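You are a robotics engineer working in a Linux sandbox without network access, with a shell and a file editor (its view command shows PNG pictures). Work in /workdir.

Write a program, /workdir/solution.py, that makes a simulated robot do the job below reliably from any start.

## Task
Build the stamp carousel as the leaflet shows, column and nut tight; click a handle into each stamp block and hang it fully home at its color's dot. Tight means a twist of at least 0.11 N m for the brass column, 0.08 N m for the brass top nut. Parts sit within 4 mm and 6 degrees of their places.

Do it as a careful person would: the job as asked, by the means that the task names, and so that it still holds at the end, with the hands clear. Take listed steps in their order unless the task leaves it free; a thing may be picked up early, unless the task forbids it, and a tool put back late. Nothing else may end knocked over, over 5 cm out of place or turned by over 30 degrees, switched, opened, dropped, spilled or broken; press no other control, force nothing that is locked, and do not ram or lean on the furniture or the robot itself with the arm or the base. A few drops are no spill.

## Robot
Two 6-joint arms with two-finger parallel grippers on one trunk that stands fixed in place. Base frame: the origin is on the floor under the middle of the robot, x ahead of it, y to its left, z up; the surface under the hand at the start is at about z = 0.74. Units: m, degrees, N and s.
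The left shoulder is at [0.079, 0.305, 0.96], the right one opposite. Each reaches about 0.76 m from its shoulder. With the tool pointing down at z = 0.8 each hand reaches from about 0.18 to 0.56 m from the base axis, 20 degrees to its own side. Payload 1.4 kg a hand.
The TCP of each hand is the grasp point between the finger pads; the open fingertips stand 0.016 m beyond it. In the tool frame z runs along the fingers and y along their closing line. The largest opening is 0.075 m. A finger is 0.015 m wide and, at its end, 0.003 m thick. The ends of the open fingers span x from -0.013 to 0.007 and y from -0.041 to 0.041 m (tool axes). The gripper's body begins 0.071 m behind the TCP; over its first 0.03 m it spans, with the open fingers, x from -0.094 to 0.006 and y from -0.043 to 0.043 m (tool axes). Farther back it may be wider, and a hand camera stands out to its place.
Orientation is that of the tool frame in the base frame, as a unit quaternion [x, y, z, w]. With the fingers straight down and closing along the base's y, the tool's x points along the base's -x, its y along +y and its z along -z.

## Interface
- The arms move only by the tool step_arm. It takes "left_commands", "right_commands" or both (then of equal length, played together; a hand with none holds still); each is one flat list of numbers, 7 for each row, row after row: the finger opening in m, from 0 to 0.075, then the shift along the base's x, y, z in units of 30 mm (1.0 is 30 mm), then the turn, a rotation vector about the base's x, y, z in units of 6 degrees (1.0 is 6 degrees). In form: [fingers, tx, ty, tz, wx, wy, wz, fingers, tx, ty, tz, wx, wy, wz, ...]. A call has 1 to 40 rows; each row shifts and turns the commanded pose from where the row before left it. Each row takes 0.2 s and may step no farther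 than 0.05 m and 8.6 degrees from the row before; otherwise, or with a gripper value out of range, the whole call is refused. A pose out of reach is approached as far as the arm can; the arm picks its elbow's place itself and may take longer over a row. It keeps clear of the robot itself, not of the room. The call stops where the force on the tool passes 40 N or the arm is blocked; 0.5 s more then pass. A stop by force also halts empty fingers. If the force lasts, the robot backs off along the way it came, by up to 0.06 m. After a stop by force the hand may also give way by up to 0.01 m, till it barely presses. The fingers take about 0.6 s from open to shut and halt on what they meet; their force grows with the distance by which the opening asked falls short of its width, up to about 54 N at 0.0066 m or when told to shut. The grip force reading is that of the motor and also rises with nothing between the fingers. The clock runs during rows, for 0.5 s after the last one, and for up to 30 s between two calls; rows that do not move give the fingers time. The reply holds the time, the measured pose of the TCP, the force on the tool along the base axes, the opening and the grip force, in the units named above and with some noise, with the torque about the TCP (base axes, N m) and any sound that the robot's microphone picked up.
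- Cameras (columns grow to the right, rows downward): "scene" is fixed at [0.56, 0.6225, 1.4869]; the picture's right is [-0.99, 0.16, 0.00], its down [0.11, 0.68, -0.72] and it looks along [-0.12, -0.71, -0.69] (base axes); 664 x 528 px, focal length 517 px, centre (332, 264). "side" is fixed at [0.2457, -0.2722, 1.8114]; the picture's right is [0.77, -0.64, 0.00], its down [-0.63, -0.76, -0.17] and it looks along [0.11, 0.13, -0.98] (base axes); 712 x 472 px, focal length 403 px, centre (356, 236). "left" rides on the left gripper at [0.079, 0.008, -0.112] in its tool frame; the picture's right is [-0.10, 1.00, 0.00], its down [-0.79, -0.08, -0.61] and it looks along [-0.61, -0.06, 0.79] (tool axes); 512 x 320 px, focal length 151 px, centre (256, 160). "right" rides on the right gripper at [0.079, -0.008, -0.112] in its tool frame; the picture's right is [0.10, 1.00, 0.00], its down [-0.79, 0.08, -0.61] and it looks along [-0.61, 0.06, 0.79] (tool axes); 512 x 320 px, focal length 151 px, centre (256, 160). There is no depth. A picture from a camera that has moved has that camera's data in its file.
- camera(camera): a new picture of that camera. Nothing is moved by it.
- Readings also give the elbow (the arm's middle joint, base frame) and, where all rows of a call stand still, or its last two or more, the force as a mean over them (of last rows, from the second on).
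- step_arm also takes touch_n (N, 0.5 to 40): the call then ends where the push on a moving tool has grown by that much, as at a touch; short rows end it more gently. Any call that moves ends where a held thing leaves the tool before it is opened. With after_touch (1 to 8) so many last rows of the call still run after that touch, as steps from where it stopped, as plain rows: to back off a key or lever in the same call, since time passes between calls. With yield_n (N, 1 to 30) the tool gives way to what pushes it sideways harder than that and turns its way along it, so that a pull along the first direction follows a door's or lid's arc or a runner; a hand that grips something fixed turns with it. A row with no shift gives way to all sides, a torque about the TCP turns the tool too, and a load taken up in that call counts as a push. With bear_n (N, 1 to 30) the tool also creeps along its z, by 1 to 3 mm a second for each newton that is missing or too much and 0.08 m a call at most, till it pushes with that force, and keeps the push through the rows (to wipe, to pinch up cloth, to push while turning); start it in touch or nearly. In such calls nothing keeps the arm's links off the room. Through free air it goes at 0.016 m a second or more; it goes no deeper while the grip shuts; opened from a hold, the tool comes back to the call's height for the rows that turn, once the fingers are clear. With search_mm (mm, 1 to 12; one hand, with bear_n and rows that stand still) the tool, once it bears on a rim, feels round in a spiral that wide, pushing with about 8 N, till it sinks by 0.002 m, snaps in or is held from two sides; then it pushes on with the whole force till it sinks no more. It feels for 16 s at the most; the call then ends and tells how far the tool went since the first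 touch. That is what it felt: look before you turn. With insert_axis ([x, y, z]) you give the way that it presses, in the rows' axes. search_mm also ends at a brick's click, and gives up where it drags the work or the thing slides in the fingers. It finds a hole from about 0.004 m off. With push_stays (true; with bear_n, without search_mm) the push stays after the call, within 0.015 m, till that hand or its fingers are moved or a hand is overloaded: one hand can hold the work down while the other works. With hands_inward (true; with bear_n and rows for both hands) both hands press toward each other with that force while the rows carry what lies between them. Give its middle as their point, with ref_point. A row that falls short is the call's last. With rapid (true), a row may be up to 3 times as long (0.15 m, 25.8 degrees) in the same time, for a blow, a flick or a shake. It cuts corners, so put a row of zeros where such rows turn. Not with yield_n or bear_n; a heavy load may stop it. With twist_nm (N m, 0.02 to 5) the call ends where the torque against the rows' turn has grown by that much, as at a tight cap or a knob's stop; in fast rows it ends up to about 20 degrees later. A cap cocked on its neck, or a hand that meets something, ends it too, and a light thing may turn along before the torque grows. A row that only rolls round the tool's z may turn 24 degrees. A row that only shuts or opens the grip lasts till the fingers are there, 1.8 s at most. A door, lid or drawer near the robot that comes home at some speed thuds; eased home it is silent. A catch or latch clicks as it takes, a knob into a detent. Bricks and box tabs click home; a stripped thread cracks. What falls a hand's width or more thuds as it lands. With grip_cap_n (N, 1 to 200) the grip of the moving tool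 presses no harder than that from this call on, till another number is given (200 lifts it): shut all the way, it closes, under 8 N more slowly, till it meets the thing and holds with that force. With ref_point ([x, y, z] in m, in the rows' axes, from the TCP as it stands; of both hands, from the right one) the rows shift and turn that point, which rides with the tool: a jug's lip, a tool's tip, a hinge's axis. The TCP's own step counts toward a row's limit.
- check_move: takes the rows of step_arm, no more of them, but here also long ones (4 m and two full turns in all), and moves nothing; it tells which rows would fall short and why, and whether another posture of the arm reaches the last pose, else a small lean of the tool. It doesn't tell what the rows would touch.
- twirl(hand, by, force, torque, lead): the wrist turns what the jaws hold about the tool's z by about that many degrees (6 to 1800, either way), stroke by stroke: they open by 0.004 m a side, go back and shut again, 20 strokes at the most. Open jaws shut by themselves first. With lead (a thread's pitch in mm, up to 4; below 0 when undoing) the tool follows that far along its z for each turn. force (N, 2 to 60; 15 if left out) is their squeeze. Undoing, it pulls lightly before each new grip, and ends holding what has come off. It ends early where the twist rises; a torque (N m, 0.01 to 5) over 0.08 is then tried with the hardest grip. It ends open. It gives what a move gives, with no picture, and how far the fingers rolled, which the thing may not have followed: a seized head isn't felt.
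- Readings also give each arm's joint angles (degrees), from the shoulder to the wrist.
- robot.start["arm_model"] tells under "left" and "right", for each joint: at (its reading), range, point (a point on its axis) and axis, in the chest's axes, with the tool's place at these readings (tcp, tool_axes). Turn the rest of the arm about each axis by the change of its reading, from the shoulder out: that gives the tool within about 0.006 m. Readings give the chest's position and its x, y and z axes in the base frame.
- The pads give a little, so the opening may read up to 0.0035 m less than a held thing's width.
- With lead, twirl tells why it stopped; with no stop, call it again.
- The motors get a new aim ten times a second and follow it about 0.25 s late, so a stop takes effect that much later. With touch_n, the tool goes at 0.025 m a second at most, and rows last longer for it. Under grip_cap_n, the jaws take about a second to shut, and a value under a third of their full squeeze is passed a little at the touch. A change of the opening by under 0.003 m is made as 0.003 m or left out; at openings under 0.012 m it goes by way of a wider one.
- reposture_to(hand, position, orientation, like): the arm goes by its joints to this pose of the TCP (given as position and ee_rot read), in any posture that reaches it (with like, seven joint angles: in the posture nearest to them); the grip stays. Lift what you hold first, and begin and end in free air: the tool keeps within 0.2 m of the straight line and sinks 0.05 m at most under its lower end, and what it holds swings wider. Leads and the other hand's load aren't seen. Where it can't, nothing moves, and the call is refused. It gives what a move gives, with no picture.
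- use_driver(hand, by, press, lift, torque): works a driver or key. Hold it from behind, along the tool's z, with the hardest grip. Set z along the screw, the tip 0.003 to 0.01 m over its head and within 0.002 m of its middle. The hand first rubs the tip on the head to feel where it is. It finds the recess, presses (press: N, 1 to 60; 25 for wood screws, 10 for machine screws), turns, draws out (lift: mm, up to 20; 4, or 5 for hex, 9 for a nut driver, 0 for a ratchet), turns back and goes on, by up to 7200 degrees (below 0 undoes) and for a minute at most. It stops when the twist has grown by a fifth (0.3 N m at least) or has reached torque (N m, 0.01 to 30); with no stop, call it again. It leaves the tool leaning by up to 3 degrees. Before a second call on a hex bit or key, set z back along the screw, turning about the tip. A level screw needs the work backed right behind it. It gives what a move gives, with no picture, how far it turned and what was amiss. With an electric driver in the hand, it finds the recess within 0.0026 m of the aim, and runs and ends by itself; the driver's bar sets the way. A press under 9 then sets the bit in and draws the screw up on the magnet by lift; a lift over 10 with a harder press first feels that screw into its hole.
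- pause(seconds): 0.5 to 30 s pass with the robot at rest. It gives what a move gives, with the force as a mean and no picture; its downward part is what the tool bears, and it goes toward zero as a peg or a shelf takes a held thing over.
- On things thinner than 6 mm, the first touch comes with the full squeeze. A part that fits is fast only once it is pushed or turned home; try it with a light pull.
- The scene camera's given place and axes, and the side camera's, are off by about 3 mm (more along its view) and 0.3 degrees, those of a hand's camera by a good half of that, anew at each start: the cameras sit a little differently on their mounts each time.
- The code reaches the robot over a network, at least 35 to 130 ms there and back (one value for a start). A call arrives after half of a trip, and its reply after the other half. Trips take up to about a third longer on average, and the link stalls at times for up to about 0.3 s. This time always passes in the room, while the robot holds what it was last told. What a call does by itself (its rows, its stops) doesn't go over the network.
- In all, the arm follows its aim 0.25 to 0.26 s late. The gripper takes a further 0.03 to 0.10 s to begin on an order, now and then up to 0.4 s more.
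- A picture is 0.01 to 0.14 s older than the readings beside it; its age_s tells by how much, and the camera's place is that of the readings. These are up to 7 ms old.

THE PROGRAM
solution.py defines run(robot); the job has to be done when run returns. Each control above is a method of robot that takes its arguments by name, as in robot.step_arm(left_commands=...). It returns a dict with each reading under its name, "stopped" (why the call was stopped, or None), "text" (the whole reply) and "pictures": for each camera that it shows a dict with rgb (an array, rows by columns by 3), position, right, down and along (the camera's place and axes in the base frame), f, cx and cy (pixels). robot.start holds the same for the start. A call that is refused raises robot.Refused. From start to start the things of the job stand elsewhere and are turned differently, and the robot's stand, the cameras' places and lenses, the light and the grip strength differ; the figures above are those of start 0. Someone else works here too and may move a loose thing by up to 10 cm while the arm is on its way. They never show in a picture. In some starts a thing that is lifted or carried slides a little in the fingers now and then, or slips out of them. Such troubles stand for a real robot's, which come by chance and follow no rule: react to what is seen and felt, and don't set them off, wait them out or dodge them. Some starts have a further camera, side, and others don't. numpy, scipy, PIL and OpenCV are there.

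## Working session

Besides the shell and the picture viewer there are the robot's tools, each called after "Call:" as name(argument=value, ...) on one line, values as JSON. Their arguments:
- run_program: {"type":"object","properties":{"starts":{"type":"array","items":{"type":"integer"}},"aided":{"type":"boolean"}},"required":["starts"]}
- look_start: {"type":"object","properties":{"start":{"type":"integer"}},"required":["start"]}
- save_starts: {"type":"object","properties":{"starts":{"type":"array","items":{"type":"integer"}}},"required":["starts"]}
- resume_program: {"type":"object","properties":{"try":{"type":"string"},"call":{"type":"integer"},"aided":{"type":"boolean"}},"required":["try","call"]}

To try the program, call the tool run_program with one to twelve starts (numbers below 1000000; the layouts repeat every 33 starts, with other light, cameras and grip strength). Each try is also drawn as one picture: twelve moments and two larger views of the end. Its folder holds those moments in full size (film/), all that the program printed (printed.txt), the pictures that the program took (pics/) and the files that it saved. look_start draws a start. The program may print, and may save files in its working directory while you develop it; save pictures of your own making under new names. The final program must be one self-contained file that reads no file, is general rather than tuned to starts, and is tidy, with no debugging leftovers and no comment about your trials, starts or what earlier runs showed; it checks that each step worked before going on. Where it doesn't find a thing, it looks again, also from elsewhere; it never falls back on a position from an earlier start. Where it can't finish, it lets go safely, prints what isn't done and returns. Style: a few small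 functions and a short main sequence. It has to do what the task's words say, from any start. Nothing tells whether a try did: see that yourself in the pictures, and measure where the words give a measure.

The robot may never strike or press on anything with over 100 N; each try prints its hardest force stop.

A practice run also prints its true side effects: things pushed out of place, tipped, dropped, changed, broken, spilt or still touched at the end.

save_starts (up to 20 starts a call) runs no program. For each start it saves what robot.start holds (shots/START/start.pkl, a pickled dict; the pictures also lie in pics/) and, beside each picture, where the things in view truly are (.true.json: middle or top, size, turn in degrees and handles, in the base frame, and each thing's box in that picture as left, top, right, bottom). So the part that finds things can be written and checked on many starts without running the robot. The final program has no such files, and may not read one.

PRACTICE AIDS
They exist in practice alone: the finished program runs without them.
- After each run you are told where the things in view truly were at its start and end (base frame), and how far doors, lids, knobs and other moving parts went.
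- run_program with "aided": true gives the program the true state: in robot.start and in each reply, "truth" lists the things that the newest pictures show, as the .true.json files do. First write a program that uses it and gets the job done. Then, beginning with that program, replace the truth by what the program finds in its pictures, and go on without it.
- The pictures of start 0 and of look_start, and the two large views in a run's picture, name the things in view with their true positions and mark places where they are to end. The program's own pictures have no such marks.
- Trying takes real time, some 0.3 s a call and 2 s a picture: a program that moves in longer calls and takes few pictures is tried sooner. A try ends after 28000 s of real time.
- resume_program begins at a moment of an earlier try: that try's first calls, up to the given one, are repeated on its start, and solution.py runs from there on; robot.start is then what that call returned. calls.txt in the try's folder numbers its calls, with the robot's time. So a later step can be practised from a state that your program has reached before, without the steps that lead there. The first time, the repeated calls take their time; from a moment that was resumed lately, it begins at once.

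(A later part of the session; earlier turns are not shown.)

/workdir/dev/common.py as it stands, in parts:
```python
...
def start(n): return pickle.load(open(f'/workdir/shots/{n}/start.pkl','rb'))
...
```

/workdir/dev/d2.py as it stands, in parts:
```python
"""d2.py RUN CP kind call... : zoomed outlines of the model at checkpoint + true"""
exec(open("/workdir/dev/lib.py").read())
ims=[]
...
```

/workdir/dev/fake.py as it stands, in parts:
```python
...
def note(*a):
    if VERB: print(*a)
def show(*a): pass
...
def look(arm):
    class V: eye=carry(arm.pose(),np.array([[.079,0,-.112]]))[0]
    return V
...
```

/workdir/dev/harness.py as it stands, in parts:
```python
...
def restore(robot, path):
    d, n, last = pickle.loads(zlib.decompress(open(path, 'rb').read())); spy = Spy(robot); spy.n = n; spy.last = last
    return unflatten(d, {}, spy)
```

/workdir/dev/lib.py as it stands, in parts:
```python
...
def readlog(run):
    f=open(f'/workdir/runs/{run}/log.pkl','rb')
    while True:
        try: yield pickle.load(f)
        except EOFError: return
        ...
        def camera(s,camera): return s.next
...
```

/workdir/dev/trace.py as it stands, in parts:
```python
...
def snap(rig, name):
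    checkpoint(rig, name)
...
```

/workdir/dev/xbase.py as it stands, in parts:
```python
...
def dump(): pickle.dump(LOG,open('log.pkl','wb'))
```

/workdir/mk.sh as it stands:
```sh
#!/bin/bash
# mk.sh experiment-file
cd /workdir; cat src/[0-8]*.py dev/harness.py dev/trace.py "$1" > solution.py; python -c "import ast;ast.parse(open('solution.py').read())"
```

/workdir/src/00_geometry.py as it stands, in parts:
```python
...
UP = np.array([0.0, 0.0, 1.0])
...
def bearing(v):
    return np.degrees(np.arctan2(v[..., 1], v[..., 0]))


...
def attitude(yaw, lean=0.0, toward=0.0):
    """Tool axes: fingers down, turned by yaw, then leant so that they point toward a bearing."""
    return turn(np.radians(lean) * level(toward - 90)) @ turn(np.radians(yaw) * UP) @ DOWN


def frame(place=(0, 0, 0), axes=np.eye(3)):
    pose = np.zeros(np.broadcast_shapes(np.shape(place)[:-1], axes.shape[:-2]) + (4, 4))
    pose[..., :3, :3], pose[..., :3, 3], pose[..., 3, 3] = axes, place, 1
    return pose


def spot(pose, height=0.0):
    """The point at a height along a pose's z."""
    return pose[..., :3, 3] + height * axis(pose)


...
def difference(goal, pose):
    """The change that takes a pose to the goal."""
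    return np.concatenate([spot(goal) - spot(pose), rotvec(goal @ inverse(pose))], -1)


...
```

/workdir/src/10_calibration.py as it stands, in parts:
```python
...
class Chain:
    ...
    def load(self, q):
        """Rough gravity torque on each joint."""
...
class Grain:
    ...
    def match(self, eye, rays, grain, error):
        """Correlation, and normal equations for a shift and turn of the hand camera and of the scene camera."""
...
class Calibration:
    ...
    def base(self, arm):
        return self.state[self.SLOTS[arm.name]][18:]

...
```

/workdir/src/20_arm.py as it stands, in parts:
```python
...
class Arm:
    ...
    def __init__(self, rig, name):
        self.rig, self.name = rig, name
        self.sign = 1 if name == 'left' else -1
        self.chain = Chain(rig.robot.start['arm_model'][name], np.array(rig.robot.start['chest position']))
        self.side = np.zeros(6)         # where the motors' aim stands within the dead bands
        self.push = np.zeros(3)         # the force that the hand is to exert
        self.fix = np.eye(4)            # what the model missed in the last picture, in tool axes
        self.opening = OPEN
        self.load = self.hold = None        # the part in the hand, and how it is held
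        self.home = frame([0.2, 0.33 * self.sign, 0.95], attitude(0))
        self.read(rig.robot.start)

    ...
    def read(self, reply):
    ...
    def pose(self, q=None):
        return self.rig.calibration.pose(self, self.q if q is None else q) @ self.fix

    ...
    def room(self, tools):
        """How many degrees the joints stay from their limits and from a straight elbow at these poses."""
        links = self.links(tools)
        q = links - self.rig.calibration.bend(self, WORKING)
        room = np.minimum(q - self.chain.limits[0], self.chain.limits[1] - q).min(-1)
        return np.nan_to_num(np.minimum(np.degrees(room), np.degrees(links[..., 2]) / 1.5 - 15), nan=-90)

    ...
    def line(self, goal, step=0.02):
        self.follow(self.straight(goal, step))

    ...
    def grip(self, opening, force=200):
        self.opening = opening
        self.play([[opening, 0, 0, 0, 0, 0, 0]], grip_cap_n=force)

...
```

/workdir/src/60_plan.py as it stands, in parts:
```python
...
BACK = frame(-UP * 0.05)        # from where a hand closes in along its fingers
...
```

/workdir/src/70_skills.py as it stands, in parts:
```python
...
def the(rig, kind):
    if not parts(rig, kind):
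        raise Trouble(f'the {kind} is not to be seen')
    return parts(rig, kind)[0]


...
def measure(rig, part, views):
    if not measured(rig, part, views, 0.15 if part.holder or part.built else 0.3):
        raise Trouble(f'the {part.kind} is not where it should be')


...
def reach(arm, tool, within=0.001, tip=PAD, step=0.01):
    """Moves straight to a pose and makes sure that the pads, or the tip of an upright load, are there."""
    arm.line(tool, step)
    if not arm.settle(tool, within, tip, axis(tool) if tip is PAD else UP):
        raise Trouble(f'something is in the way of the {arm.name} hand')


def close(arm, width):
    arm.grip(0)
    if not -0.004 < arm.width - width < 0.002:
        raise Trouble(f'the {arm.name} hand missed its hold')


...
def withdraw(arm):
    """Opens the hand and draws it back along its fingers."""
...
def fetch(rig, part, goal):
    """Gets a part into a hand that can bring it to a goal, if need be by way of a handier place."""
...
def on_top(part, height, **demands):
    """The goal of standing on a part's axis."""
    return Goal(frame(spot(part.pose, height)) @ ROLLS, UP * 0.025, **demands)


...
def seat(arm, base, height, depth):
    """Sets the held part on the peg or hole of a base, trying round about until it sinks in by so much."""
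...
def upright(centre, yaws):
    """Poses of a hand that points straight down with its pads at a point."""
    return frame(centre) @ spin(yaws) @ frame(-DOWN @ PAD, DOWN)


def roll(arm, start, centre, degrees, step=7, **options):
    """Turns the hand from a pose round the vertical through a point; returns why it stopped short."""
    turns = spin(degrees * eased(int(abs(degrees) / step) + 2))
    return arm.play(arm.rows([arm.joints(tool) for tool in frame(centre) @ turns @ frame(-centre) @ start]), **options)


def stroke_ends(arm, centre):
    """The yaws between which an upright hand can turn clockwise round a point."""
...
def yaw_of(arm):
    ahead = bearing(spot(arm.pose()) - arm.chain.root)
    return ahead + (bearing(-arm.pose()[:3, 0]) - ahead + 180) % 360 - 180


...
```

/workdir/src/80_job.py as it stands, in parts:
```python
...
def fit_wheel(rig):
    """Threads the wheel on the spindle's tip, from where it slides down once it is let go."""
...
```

```bash
cd /workdir; python - <<'E'
exec(open("/workdir/dev/lib.py").read())
import collections,re
for run in sorted(os.listdir('runs'))[-20:]:
    if not os.path.exists(f'runs/{run}/log.pkl'): continue
    c=collections.Counter()
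    for i,e in enumerate(readlog(run)):
        if len(e)!=3: break
        n,k,r=e
        for l in r.get('text','').split('\n'):
            if re.match(r'(left|right)_|time|chest|(left|right) joints allow',l) or n in('camera','start'): continue
            c[re.sub(r'[-\d.]+','#',l)[:190]]+=1
    for l,v in c.items():
        if 'reach' in l or 'body' in l: print(run,v,l)
m=start(0)['arm_model']['right']
for k,v in m.items(): print(k,v)
E
```

```text
023_start0 2 left hand out of reach, approached as far as the arm can: row # (row #: joint # at its end (# is at the shoulder); short by # m and # degrees)
023_start0 2 right hand out of reach, approached as far as the arm can: row # (row #: joint # at its end (# is at the shoulder); short by # m and # degrees)
023_start4 2 left hand out of reach, approached as far as the arm can: row # (row #: joint # at its end (# is at the shoulder); short by # m and # degrees)
023_start4 2 right hand out of reach, approached as far as the arm can: row # (row #: joint # at its end (# is at the shoulder); short by # m and # degrees)
023_start7 2 left hand out of reach, approached as far as the arm can: row # (row #: joint # at its end (# is at the shoulder); short by # m and # degrees)
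023_start7 2 right hand out of reach, approached as far as the arm can: row # (row #: joint # at its end (# is at the shoulder); short by # m and # degrees)
027_start0 13 right hand out of reach, approached as far as the arm can: row # (row #: the arm would meet the robot's body; short by # m and # degrees)
027_start0 1 left hand out of reach, approached as far as the arm can: row # (row #: the arm would meet the other arm; short by # m and # degrees)
027_start10 1 right hand out of reach, approached as far as the arm can: row # (row #: the arm would meet the other arm; short by # m and # degrees)
at [2.05, -4.24, 0.0, 101.36, 82.78, 89.68, 2.16]
range [[-148.0, 173.0], [-88.0, 118.0], [0.0, 0.0], [2.0, 175.0], [-88.0, 88.0], [2.0, 178.0], [-118.0, 118.0]]
point [[0.06, -0.3, -0.0409], [0.08, -0.2993, 0.0], [0.08, -0.2993, 0.0], [0.0605, -0.3, 0.2633], [0.3109, -0.291, 0.2924], [0.3505, -0.2896, 0.2185], [0.3111, -0.2908, 0.1831]]
axis [[0.0, 0.0, 1.0], [-0.0357, 0.9994, 0.0], [0.0, 0.0, 0.0], [-0.0357, 0.9994, 0.0], [-0.0357, 0.9994, 0.0], [-0.9994, -0.0357, -0.0017], [0.0015, 0.0056, -1.0]]
slides [False, False, False, False, False, False, False]
tcp [0.2673, -0.29, 0.0521]
tool_axes [[-1.0, 0.0021, -0.0015], [0.0021, 1.0, 0.0056], [0.0015, 0.0056, -1.0]]
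```

```bash
cd /workdir; python - <<'E'
exec(open("/workdir/dev/lib.py").read())
for run in ('027_start0','027_start10'):
    for i,(n,k,r) in enumerate(readlog(run)):
        for l in r.get('text','').split('\n'):
            if 'other arm' in l or 'body' in l and i<262: print(run,i,l[55:],r['left_position'],r['right_position'],r['left_joint angles'],r['right_joint angles'])
E
grep -l check_move dev/*.py old/* -r | head
```

```text
027_start0 256 an: row 4 (row 4: the arm would meet the robot's body; short by 0.005 m and 0.0 degrees) [0.3023, 0.1233, 0.8219] [0.2802, 0.0991, 0.8036] [18.4, 38.4, 0.0, 102.4, 54.8, 56.3, -1.6] [63.9, 29.1, 0.0, 130.2, -31.7, 101.7, 15.6]
027_start0 258 an: row 1 (row 1: the arm would meet the robot's body; short by 0.004 m and 0.0 degrees) [0.3022, 0.1233, 0.8219] [0.28, 0.0995, 0.8067] [18.4, 38.4, 0.0, 102.4, 54.8, 56.3, -1.6] [64.0, 28.5, 0.0, 130.2, -31.4, 101.8, 15.7]
027_start0 332 n: row 11 (row 11: the arm would meet the other arm; short by 0.009 m and 0.0 degrees) [0.2492, 0.1148, 1.0248] [0.2789, 0.0973, 0.8173] [46.0, -7.2, 0.0, 100.6, 69.3, 90.4, -8.3] [64.0, 26.1, 0.0, 130.5, -29.3, 101.8, 15.7]
027_start10 392 an: row 7 (row 7: the arm would meet the other arm; short by 0.012 m and 2.0 degrees) [0.34, 0.0546, 0.8976] [0.4061, -0.081, 0.9988] [41.4, 23.3, 0.0, 94.2, 53.0, 82.7, -30.3] [32.0, 13.0, 0.0, 87.8, 50.2, 88.5, -3.0]
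dev/x1.py
```

```bash
cd /workdir; grep -n -B2 -A6 check_move dev/x1.py | head -30; cat > dev/e15.py <<'E'
def strokes(arm, base, z, count, tag, **opt):
    rig=arm.rig; centre=spot(base.pose,z); first,last=stroke_ends(arm,centre); arm.opening=0.05
    arm.line(upright(centre,first)@BACK)
    for n in range(count):
        start=upright(centre-UP*min(0.0007*n,0.004),first); reach(arm,start,0.0015); close(arm,0.0255)
        for part in range(2):
            stopped=roll(arm,upright(centre-UP*min(0.0007*n,0.004),first+part*(last-first)/2),centre,(last-first)/2,7,**opt)
            show(arm,f'{tag} {n} {part}'); note('      T',rig.robot.last[arm.name+'_ft_torque'])
        arm.grip(0.05); show(arm,'open')
        T=rig.robot.camera(camera=arm.name)['truth']; note('      ',[(t['name'][-5:],t['centre'],t['yaw'],t['tilt']) for t in T if any(w in t['name'] for w in ('foot','column','nut','wheel'))])
        roll(arm,upright(centre,yaw_of(arm)),centre,first-yaw_of(arm))
    arm.line(arm.pose()@BACK,0.01)
def experiment(robot):
    rig,_=restore(robot,'/workdir/runs/027_start0/cp_2.pkl'); arm=rig.right; foot=the(rig,'foot'); column=the(rig,'column')
    rnd=np.random.default_rng(1); out=[]; now=arm.chain.pose(arm.q)
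    while len(out)<140:
        p=np.array([0.42,rnd.uniform(-0.45,0.2),rnd.uniform(0.75,0.98)]); b=bearing(p-arm.chain.root)
        T=frame(p,attitude(b+rnd.uniform(-70,70),rnd.uniform(0,60),b+rnd.uniform(-50,50)))
        if arm.room(T)<5: continue
        d=difference(T,now); rows=[0.05,*(d[:3]/0.03),*(np.degrees(d[3:])/6)]+[0.05,-0.02/0.03,0,0,0,0,0]*16
        r=robot.check_move(right_commands=[float(x) for x in rows]); out.append((T,r['text']))
    pickle.dump(out,open('probe.pkl','wb'))
    strokes(arm,foot,0.02+0.083+0.005,7,'col')
    column.pose=frame(spot(foot.pose,0.02)); measure(rig,foot,[arm.look()]); snap(rig,'col')
    fit_wheel(rig); wheel=the(rig,'wheel'); nut=the(rig,'nut')
    seat(fetch(rig,nut,on_top(wheel,0.0325,arms=[arm],tilt=0)),wheel,0.0325,0.003); snap(rig,'seated')
    withdraw(arm); nut.pose,nut.built=frame(spot(wheel.pose,0.028)),True
    strokes(arm,wheel,0.0235+0.0125+0.005,9,'nut')
    nut.pose=frame(spot(wheel.pose,0.0235)); nut.sure=True; measure(rig,wheel,[arm.look()]); snap(rig,'nut')
E
./mk.sh dev/e15.py; (for i in $(seq 1 40); do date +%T; top -bn1 | head -12 | tail -6; sleep 30; done > tmp/top.txt 2>&1 &)
```

```text
16-        for d in ([0.002,0,0],[0.002,0,0],[0.002,0,0],[-0.002,0,0],[-0.002,0,0],[-0.002,0,0],[0,0,0.002],[0,0,0.002],[0,0,0.002],[0,0,-0.002],[0,0,-0.002],[0,0,-0.002],[0,0.002,0],[0,0.002,0],[0,-0.002,0],[0,-0.002,0]):
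17-            p=p+d; x.move('right',p,R)
18:        r=x.call('check_move',right_commands=[0.075,10,0,0,0,0,0]); print(r)
19-    finally: dump()
```

Call:
resume_program(try="027_start0", call=146, aided=true)

```text
start 0: the program ran to its end; ended at 762 s after 387 calls; force stops 0; side effects: none; picture: runs/028_start0/film.png
truly, at the start (base frame, m): carousel foot middle [0.411, -0.119, 0.755], turned 92.0 degrees; slotted wheel middle [0.576, -0.345, 0.751], turned -180.0 degrees; red stamp block middle [0.566, 0.105, 0.75], turned -48.0 degrees; orange stamp block middle [0.419, 0.223, 0.75], turned -15.0 degrees; yellow stamp block middle [0.485, 0.044, 0.75], turned -45.0 degrees; green stamp block middle [0.326, 0.028, 0.75], turned -67.0 degrees; blue stamp block middle [0.478, 0.119, 0.75], turned -121.0 degrees; purple stamp block middle [0.573, 0.261, 0.75], turned -67.0 degrees; brass column middle [0.581, -0.061, 0.754], turned -106.0 degrees; brass top nut middle [0.39, -0.495, 0.752], turned 110.0 degrees; stamp handle middle [0.279, -0.242, 0.752], turned 129.0 degrees; stamp handle middle [0.354, -0.36, 0.774], turned -90.0 degrees; stamp handle middle [0.265, -0.362, 0.752], turned -156.0 degrees; stamp handle middle [0.366, -0.22, 0.752], turned 129.0 degrees; stamp handle middle [0.41, -0.36, 0.774], turned -90.0 degrees; stamp handle middle [0.41, -0.415, 0.774], turned -90.0 degrees
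truly, at the end (base frame, m): carousel foot middle [0.401, -0.097, 0.755], turned -74.0 degrees; slotted wheel middle [0.401, -0.097, 0.856], turned -150.0 degrees; red stamp block middle [0.566, 0.105, 0.75], turned -48.0 degrees; orange stamp block middle [0.419, 0.223, 0.75], turned -15.0 degrees; yellow stamp block middle [0.485, 0.044, 0.75], turned -45.0 degrees; green stamp block middle [0.326, 0.028, 0.75], turned -67.0 degrees; blue stamp block middle [0.478, 0.119, 0.75], turned -121.0 degrees; purple stamp block middle [0.573, 0.261, 0.75], turned -67.0 degrees; brass column middle [0.401, -0.097, 0.819], turned -155.0 degrees; brass top nut middle [0.401, -0.097, 0.881], turned 82.0 degrees; stamp handle middle [0.279, -0.242, 0.752], turned 129.0 degrees; stamp handle middle [0.354, -0.36, 0.774], turned -90.0 degrees; stamp handle middle [0.265, -0.362, 0.752], turned -156.0 degrees; stamp handle middle [0.366, -0.22, 0.752], turned 129.0 degrees; stamp handle middle [0.41, -0.36, 0.774], turned -90.0 degrees; stamp handle middle [0.41, -0.415, 0.774], turned -90.0 degrees
```

```bash
cd /workdir; sed -n '15,45p' tmp/top.txt | cut -c1-100; grep -v ' open r' runs/028_start0/notes.txt | sed 's/lean . //; s/\[0.40., -0.[01].., 0.755\], //' | cut -c1-190; python - <<'E'
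import pickle
P=pickle.load(open('/workdir/runs/028_start0/probe.pkl','rb'))
for T,t in P[:3]: print(T[:3,3],t)
E
```

```text
13:37:21
  PID USER      PR  NI    VIRT    RES    SHR S  %CPU  %MEM     TIME+ COMMAND
    1 root      10 -10   62916  11900   9204 S   0.0   0.3   0:38.67 process_a+
    2 root      20   0       0      0      0 S   0.0   0.0   0:00.02 kthreadd
    3 root      20   0       0      0      0 S   0.0   0.0   0:00.00 pool_work+
    4 root       0 -20       0      0      0 I   0.0   0.0   0:00.00 kworker/R+
    5 root       0 -20       0      0      0 I   0.0   0.0   0:00.00 kworker/R+
13:37:51
  PID USER      PR  NI    VIRT    RES    SHR S  %CPU  %MEM     TIME+ COMMAND
  434 root      20   0   41880  26032   5560 S   4.9   0.6   3:04.62 python3.13
    1 root      10 -10   62916  11900   9204 S   0.0   0.3   0:38.67 process_a+
    2 root      20   0       0      0      0 S   0.0   0.0   0:00.02 kthreadd
    3 root      20   0       0      0      0 S   0.0   0.0   0:00.00 pool_work+
    4 root       0 -20       0      0      0 I   0.0   0.0   0:00.00 kworker/R+
13:38:21
  PID USER      PR  NI    VIRT    RES    SHR S  %CPU  %MEM     TIME+ COMMAND
    1 root      10 -10   62916  11900   9204 S   0.0   0.3   0:38.69 process_a+
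    2 root      20   0       0      0      0 S   0.0   0.0   0:00.02 kthreadd
    3 root      20   0       0      0      0 S   0.0   0.0   0:00.00 pool_work+
    4 root       0 -20       0      0      0 I   0.0   0.0   0:00.00 kworker/R+
    5 root       0 -20       0      0      0 I   0.0   0.0   0:00.00 kworker/R+
13:38:52
  PID USER      PR  NI    VIRT    RES    SHR S  %CPU  %MEM     TIME+ COMMAND
  434 root      20   0   41880  26032   5560 S   4.9   0.6   3:05.52 python3.13
    1 root      10 -10   62916  11900   9204 S   0.0   0.3   0:38.69 process_a+
    2 root      20   0       0      0      0 S   0.0   0.0   0:00.02 kthreadd
    3 root      20   0       0      0      0 S   0.0   0.0   0:00.00 pool_work+
    4 root       0 -20       0      0      0 I   0.0   0.0   0:00.00 kworker/R+
13:39:22
  PID USER      PR  NI    VIRT    RES    SHR S  %CPU  %MEM     TIME+ COMMAND
    1 root      10 -10   62916  11904   9204 S   0.0   0.3   0:38.73 process_a+
#151 t=254 col 0 0 r [ 401.8 -113.3  854.2] yaw 29 F [-1.0, -0.1, -0.8] Tz 0.05 w 0.025  
      T [-0.03, 0.09, 0.05]
#152 t=259 col 0 1 r [ 403.3 -107.1  854.3] yaw -81 F [2.8, 1.6, -0.4] Tz 0.02 w 0.025  
      T [-0.09, 0.08, 0.02]
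       [(' foot', 105.0, 0), ('wheel', [0.576, -0.345, 0.751], -180.0, 0), ('olumn', [0.406, -0.105, 0.822], 68.0, 0), ('p nut', [0.39, -0.495, 0.752], 110.0, 0)]
#159 t=277 col 1 0 r [ 401.9 -113.2  854. ] yaw 29 F [-2.9, -2.4, -1.9] Tz 0.04 w 0.0247  
      T [0.18, -0.05, 0.04]
#160 t=282 col 1 1 r [ 403.2 -107.   853.9] yaw -82 F [2.3, 0.2, 0.2] Tz 0.04 w 0.0247  
      T [-0.08, -0.02, 0.04]
       [(' foot', 105.0, 0), ('wheel', [0.576, -0.345, 0.751], -180.0, 0), ('olumn', [0.406, -0.105, 0.822], -154.0, 0), ('p nut', [0.39, -0.495, 0.752], 110.0, 0)]
#167 t=301 col 2 0 r [ 401.2 -113.2  854. ] yaw 29 F [-1.8, -1.8, -2.3] Tz 0.04 w 0.0247  
      T [0.07, 0.03, 0.04]
#168 t=306 col 2 1 r [ 403.3 -106.3  853.4] yaw -81 F [1.1, -0.4, -1.1] Tz 0.03 w 0.0247  
      T [0.1, -0.4, 0.03]
       [(' foot', 105.0, 0), ('wheel', [0.576, -0.345, 0.751], -180.0, 0), ('olumn', [0.406, -0.105, 0.821], -12.0, 0), ('p nut', [0.39, -0.495, 0.752], 110.0, 0)]
#175 t=324 col 3 0 r [ 402.8 -112.1  852.6] yaw 29 F [0.9, 0.0, 0.0] Tz 0.06 w 0.025  
      T [0.05, 0.15, 0.06]
#176 t=329 col 3 1 r [ 403.2 -107.6  852.2] yaw -81 F [2.3, 1.2, -1.1] Tz 0.07 w 0.025  
      T [-0.08, -0.04, 0.07]
       [(' foot', 105.0, 0), ('wheel', [0.576, -0.345, 0.751], -180.0, 0), ('olumn', [0.406, -0.105, 0.82], 128.0, 0), ('p nut', [0.39, -0.495, 0.752], 110.0, 0)]
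#183 t=348 col 4 0 r [ 402.5 -111.9  852.1] yaw 29 F [0.5, -1.7, -1.1] Tz 0.04 w 0.0247  
      T [0.17, 0.13, 0.04]
#184 t=353 col 4 1 r [ 402.3 -108.4  851.7] yaw -82 F [-0.1, -0.5, -1.9] Tz 0.03 w 0.0247  
      T [0.02, 0.09, 0.03]
       [(' foot', 105.0, 0), ('wheel', [0.576, -0.345, 0.751], -180.0, 0), ('olumn', [0.406, -0.105, 0.819], -94.0, 0), ('p nut', [0.39, -0.495, 0.752], 110.0, 0)]
#191 t=371 col 5 0 r [ 401.3 -113.8  851.5] yaw 29 F [-0.9, 0.1, 0.5] Tz 0.04 w 0.0247  
      T [0.02, 0.05, 0.04]
#192 t=376 col 5 1 r [ 402.9 -106.   851.3] yaw -81 F [0.8, 0.1, 0.1] Tz 0.01 w 0.025  
      T [0.01, -0.33, 0.01]
       [(' foot', 105.0, 0), ('wheel', [0.576, -0.345, 0.751], -180.0, 0), ('olumn', [0.406, -0.105, 0.819], 47.0, 0), ('p nut', [0.39, -0.495, 0.752], 110.0, 0)]
#200 t=395 col 6 0 r [ 399.7 -112.3  849.8] yaw 32 F [0.5, 0.1, -0.2] Tz 0.46 w 0.0242  
      T [0.06, 0.0, 0.46]
#201 t=400 col 6 1 r [ 400.4 -103.4  849.9] yaw -82 F [2.8, 0.3, -0.9] Tz 0.38 w 0.0245  
      T [0.03, 0.02, 0.38]
       [(' foot', -74.0, 0), ('wheel', [0.576, -0.345, 0.751], -180.0, 0), ('olumn', [0.401, -0.097, 0.819], -155.0, 0), ('p nut', [0.39, -0.495, 0.752], 110.0, 0)]
  #207 meas foot sc 0.90 d[-4.1 7.5 0.2] r0.1 at [399.8 -103.2 739.8] true-[-1.2 -6.2 -0.2] tilt 0.0/0 
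CHECKPOINT col call 207
  #207 t=414 route wheel cost 1.9 R s15 tilt20 at[-4.0 8.0] o46 c1.3 (0.1s)
#207 t=414 pick R wheel
  #209 meas wheel sc 0.79 d[-0.3 2.6 -0.0] r0.2 at [576.5 -352.7 740.8] true-[0.6 -7.7 0.8] tilt 0.3/0 
  #211 meas wheel sc 0.75 d[-0.2 1.0 0.2] r0.1 at [576.3 -351.7 741.0] true-[0.4 -6.7 1.0] tilt 0.4/0 
  #220 meas wheel sc 0.71 d[-0.2 1.2 0.3] r0.5 in hand [-3.7 1.2 10.2] a[-0.34 -0.   -0.94] true-[1.0 -5.3 1.8] tilt 2.1/1 
#220 t=432 seat R column
  #222 meas wheel sc 0.63 d[0.5 0.3 0.0] r0.5 in hand [-4.2 1.3 10.3] a[-0.33  0.   -0.94] true-[-0.3 -4.3 1.6] tilt 0.6/1 
  #225 meas wheel sc 0.65 d[0.3 0.2 0.0] r0.2 in hand [-4.5 1.3 10.4] a[-0.33  0.   -0.94] true-[0.0 -5.2 1.3] tilt 0.3/0 
   peck [0.0 0.0 0.0] [-0.8 -0.7 -6.7] [ 0.5  0.8 -1. ]
   peck [1.6 0.8 -2.5] [-0.7 -0.4 -7.9] [-0.9  0.2  2.5]
  #242 meas wheel sc 0.80 d[2.1 1.8 0.1] r0.4 at [401.9 -101.4 844.3] true-[0.9 -4.4 -0.7] tilt 0.0/0 
  #242 t=458 route nut cost 3.6 R s9 tilt0 at[-4.0 11.0] o46 c2.4 (0.2s)
#242 t=458 pick R nut
  #244 meas nut sc 0.50 d[-0.5 2.9 -0.1] r0.1 at [392.0 -504.7 739.8] true-[2.0 -9.7 -0.2] tilt 0.0/0 
  #246 meas nut sc 0.53 d[0.5 1.4 -0.2] r0.1 at [392.5 -503.3 739.6] true-[2.5 -8.3 -0.4] tilt 0.1/0 
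  #256 meas nut sc 0.48 d[1.9 0.0 -0.3] r0.7 in hand [-5.7 1.0 11.2] a[ 0.01 -0.   -1.  ] true-[2.3 -10.1 -0.2] tilt 2.0/2 
#256 t=475 seat R wheel
  #258 meas wheel sc 0.76 d[-2.4 -0.7 0.6] r0.2 at [399.5 -102.2 845.0] true-[-1.5 -5.2 -0.0] tilt 0.0/0 
  #260 meas wheel sc 0.75 d[0.0 -0.1 0.3] r0.1 at [399.5 -102.3 845.3] true-[-1.5 -5.3 0.3] tilt 0.0/0 
   peck [0.0 0.0 0.0] [-1.7 -0.2 -3.0] [-1.7 -0.2  5.2]
   peck [-0.4 1.2 -2.5] [1.2 2.9 -2.9] [0.2 0.4 7.7]
   peck [-0.4 1.2 -2.5] [-0.3 1.4 -3.0] [-1.2 -0.6  5.2]
   peck [0.4 0.0 -2.5] [1.0 1.1 -2.8] [0.2 2.3 8.4]
   peck [0.0 -0.4 -2.5] [-0.4 -0.4 -2.9] [-1.5 -1.1  4.7]
   peck [-2.0 1.6 -2.5] [-1.5 2.3 -3.0] [0.1 0.1 6.8]
   peck [-2.4 1.2 -2.5] [-4.8 0.9 -3.0] [-0.3  0.4  7.6]
   peck [-2.4 1.2 -2.5] [-2.0 1.9 -5.7] [1.  0.8 6.1]
CHECKPOINT seated call 313
#320 t=557 nut 0 0 r [ 398.7 -106.   892.9] yaw 31 F [-1.0, -0.2, -0.3] Tz 0.04 w 0.0247  
      T [0.13, 0.06, 0.04]
#321 t=562 nut 0 1 r [ 398.8 -100.7  892.8] yaw -80 F [4.1, 0.0, -2.1] Tz 0.04 w 0.025  
      T [-0.04, 0.08, 0.04]
       [(' foot', -74.0, 0), ('wheel', [0.401, -0.097, 0.856], -149.0, 0), ('olumn', [0.401, -0.097, 0.819], -155.0, 0), ('p nut', [0.401, -0.097, 0.886], 44.0, 0)]
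#329 t=582 nut 1 0 r [ 398.7 -105.1  890.9] yaw 31 F [-0.9, -1.9, -2.0] Tz 0.01 w 0.0247  
      T [0.25, 0.2, 0.01]
#330 t=587 nut 1 1 r [ 398.8 -101.3  890.9] yaw -80 F [2.7, -0.1, -0.9] Tz 0.03 w 0.0247  
      T [-0.09, 0.05, 0.03]
       [(' foot', -74.0, 0), ('wheel', [0.401, -0.097, 0.856], -149.0, 0), ('olumn', [0.401, -0.097, 0.819], -155.0, 0), ('p nut', [0.401, -0.097, 0.885], -178.0, 0)]
#337 t=605 nut 2 0 r [ 398.7 -105.4  892.2] yaw 31 F [-0.5, -1.1, -0.2] Tz 0.02 w 0.025  
      T [0.11, 0.1, 0.02]
#338 t=610 nut 2 1 r [ 399.  -101.3  891.6] yaw -80 F [1.7, 2.1, 0.3] Tz 0.07 w 0.025  
      T [-0.09, -0.03, 0.07]
       [(' foot', -74.0, 0), ('wheel', [0.401, -0.097, 0.856], -149.0, 0), ('olumn', [0.401, -0.097, 0.819], -155.0, 0), ('p nut', [0.401, -0.097, 0.884], -39.0, 0)]
#345 t=628 nut 3 0 r [ 399.8 -105.7  890.9] yaw 30 F [1.0, 0.1, 0.5] Tz 0.06 w 0.025  
      T [0.11, 0.04, 0.06]
#346 t=633 nut 3 1 r [ 398.4 -102.4  890.1] yaw -80 F [0.4, -0.2, -1.7] Tz 0.03 w 0.025  
      T [-0.03, 0.14, 0.03]
       [(' foot', -74.0, 0), ('wheel', [0.401, -0.097, 0.856], -149.0, 0), ('olumn', [0.401, -0.097, 0.819], -155.0, 0), ('p nut', [0.401, -0.097, 0.884], 101.0, 0)]
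#353 t=651 nut 4 0 r [ 399.1 -105.4  890.3] yaw 30 F [0.2, -2.0, -1.0] Tz 0.04 w 0.025  
      T [0.19, 0.01, 0.04]
#354 t=656 nut 4 1 r [ 398.6 -101.2  889.9] yaw -80 F [2.3, 0.9, 0.5] Tz 0.05 w 0.025  
      T [-0.13, 0.0, 0.05]
       [(' foot', -74.0, 0), ('wheel', [0.401, -0.097, 0.856], -149.0, 0), ('olumn', [0.401, -0.097, 0.819], -155.0, 0), ('p nut', [0.401, -0.097, 0.883], -120.0, 0)]
#361 t=674 nut 5 0 r [ 399.8 -105.3  889.7] yaw 30 F [-0.9, -0.7, 0.2] Tz 0.04 w 0.0247  
      T [0.1, 0.13, 0.04]
#362 t=679 nut 5 1 r [ 398.9 -101.6  889.6] yaw -80 F [2.2, -0.2, -0.5] Tz 0.04 w 0.0245  
      T [-0.08, -0.09, 0.04]
       [(' foot', -74.0, 0), ('wheel', [0.401, -0.097, 0.856], -149.0, 0), ('olumn', [0.401, -0.097, 0.819], -155.0, 0), ('p nut', [0.401, -0.097, 0.883], 22.0, 0)]
#369 t=697 nut 6 0 r [ 400.5 -105.2  890.5] yaw 30 F [1.6, 0.5, 0.2] Tz 0.06 w 0.0247  
      T [0.03, 0.06, 0.06]
#370 t=702 nut 6 1 r [ 398.7 -102.3  890. ] yaw -80 F [1.6, -1.1, 0.7] Tz 0.04 w 0.0247  
      T [-0.06, -0.07, 0.04]
       [(' foot', -74.0, 0), ('wheel', [0.401, -0.097, 0.856], -149.0, 0), ('olumn', [0.401, -0.097, 0.819], -155.0, 0), ('p nut', [0.401, -0.097, 0.882], 162.0, 0)]
#378 t=721 nut 7 0 r [ 397.9 -104.5  888.9] yaw 31 F [-0.5, -1.1, -1.0] Tz 0.02 w 0.0245  
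      T [0.41, 0.13, 0.02]
#379 t=726 nut 7 1 r [ 398.8 -100.1  888.5] yaw -80 F [2.2, 0.1, -1.1] Tz 0.01 w 0.0245  
      T [0.02, -0.18, 0.01]
       [(' foot', -74.0, 0), ('wheel', [0.401, -0.097, 0.856], -149.0, 0), ('olumn', [0.401, -0.097, 0.819], -155.0, 0), ('p nut', [0.401, -0.097, 0.881], -59.0, 0)]
#386 t=744 nut 8 0 r [ 398.5 -106.   889.9] yaw 31 F [-1.9, -1.4, -0.2] Tz 0.02 w 0.0245  
      T [0.14, 0.07, 0.02]
#387 t=750 nut 8 1 r [ 398.7 -100.5  889.6] yaw -80 F [2.1, -0.5, 1.1] Tz 0.04 w 0.0245  
      T [-0.03, 0.01, 0.04]
       [(' foot', -74.0, 0), ('wheel', [0.401, -0.097, 0.856], -150.0, 0), ('olumn', [0.401, -0.097, 0.819], -155.0, 0), ('p nut', [0.401, -0.097, 0.881], 82.0, 0)]
  #393 meas wheel sc 0.81 d[-0.1 -1.3 0.1] r0.3 at [399.4 -103.6 845.4] true-[-1.6 -6.6 0.4] tilt 0.0/0 
CHECKPOINT nut call 393
[ 0.42       -0.11731594  0.96860665] right hand would fall short: row 15, 16, 17 (row 15: joint 6 at its end (1 is at the shoulder); short by 0.016 m and 0.0 degrees; no clear posture reaches the last pose from here; it does with the tool turned by [-8.0, 28.0, -6.0] degrees about the base axes)
[ 0.42       -0.17483781  0.9403716 ] every row is in reach
[0.42       0.03978352 0.87377296] right hand would fall short: row 16, 17 (row 16: the arm would meet the robot's body; short by 0.009 m and 0.0 degrees; no clear posture reaches the last pose from here)
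```

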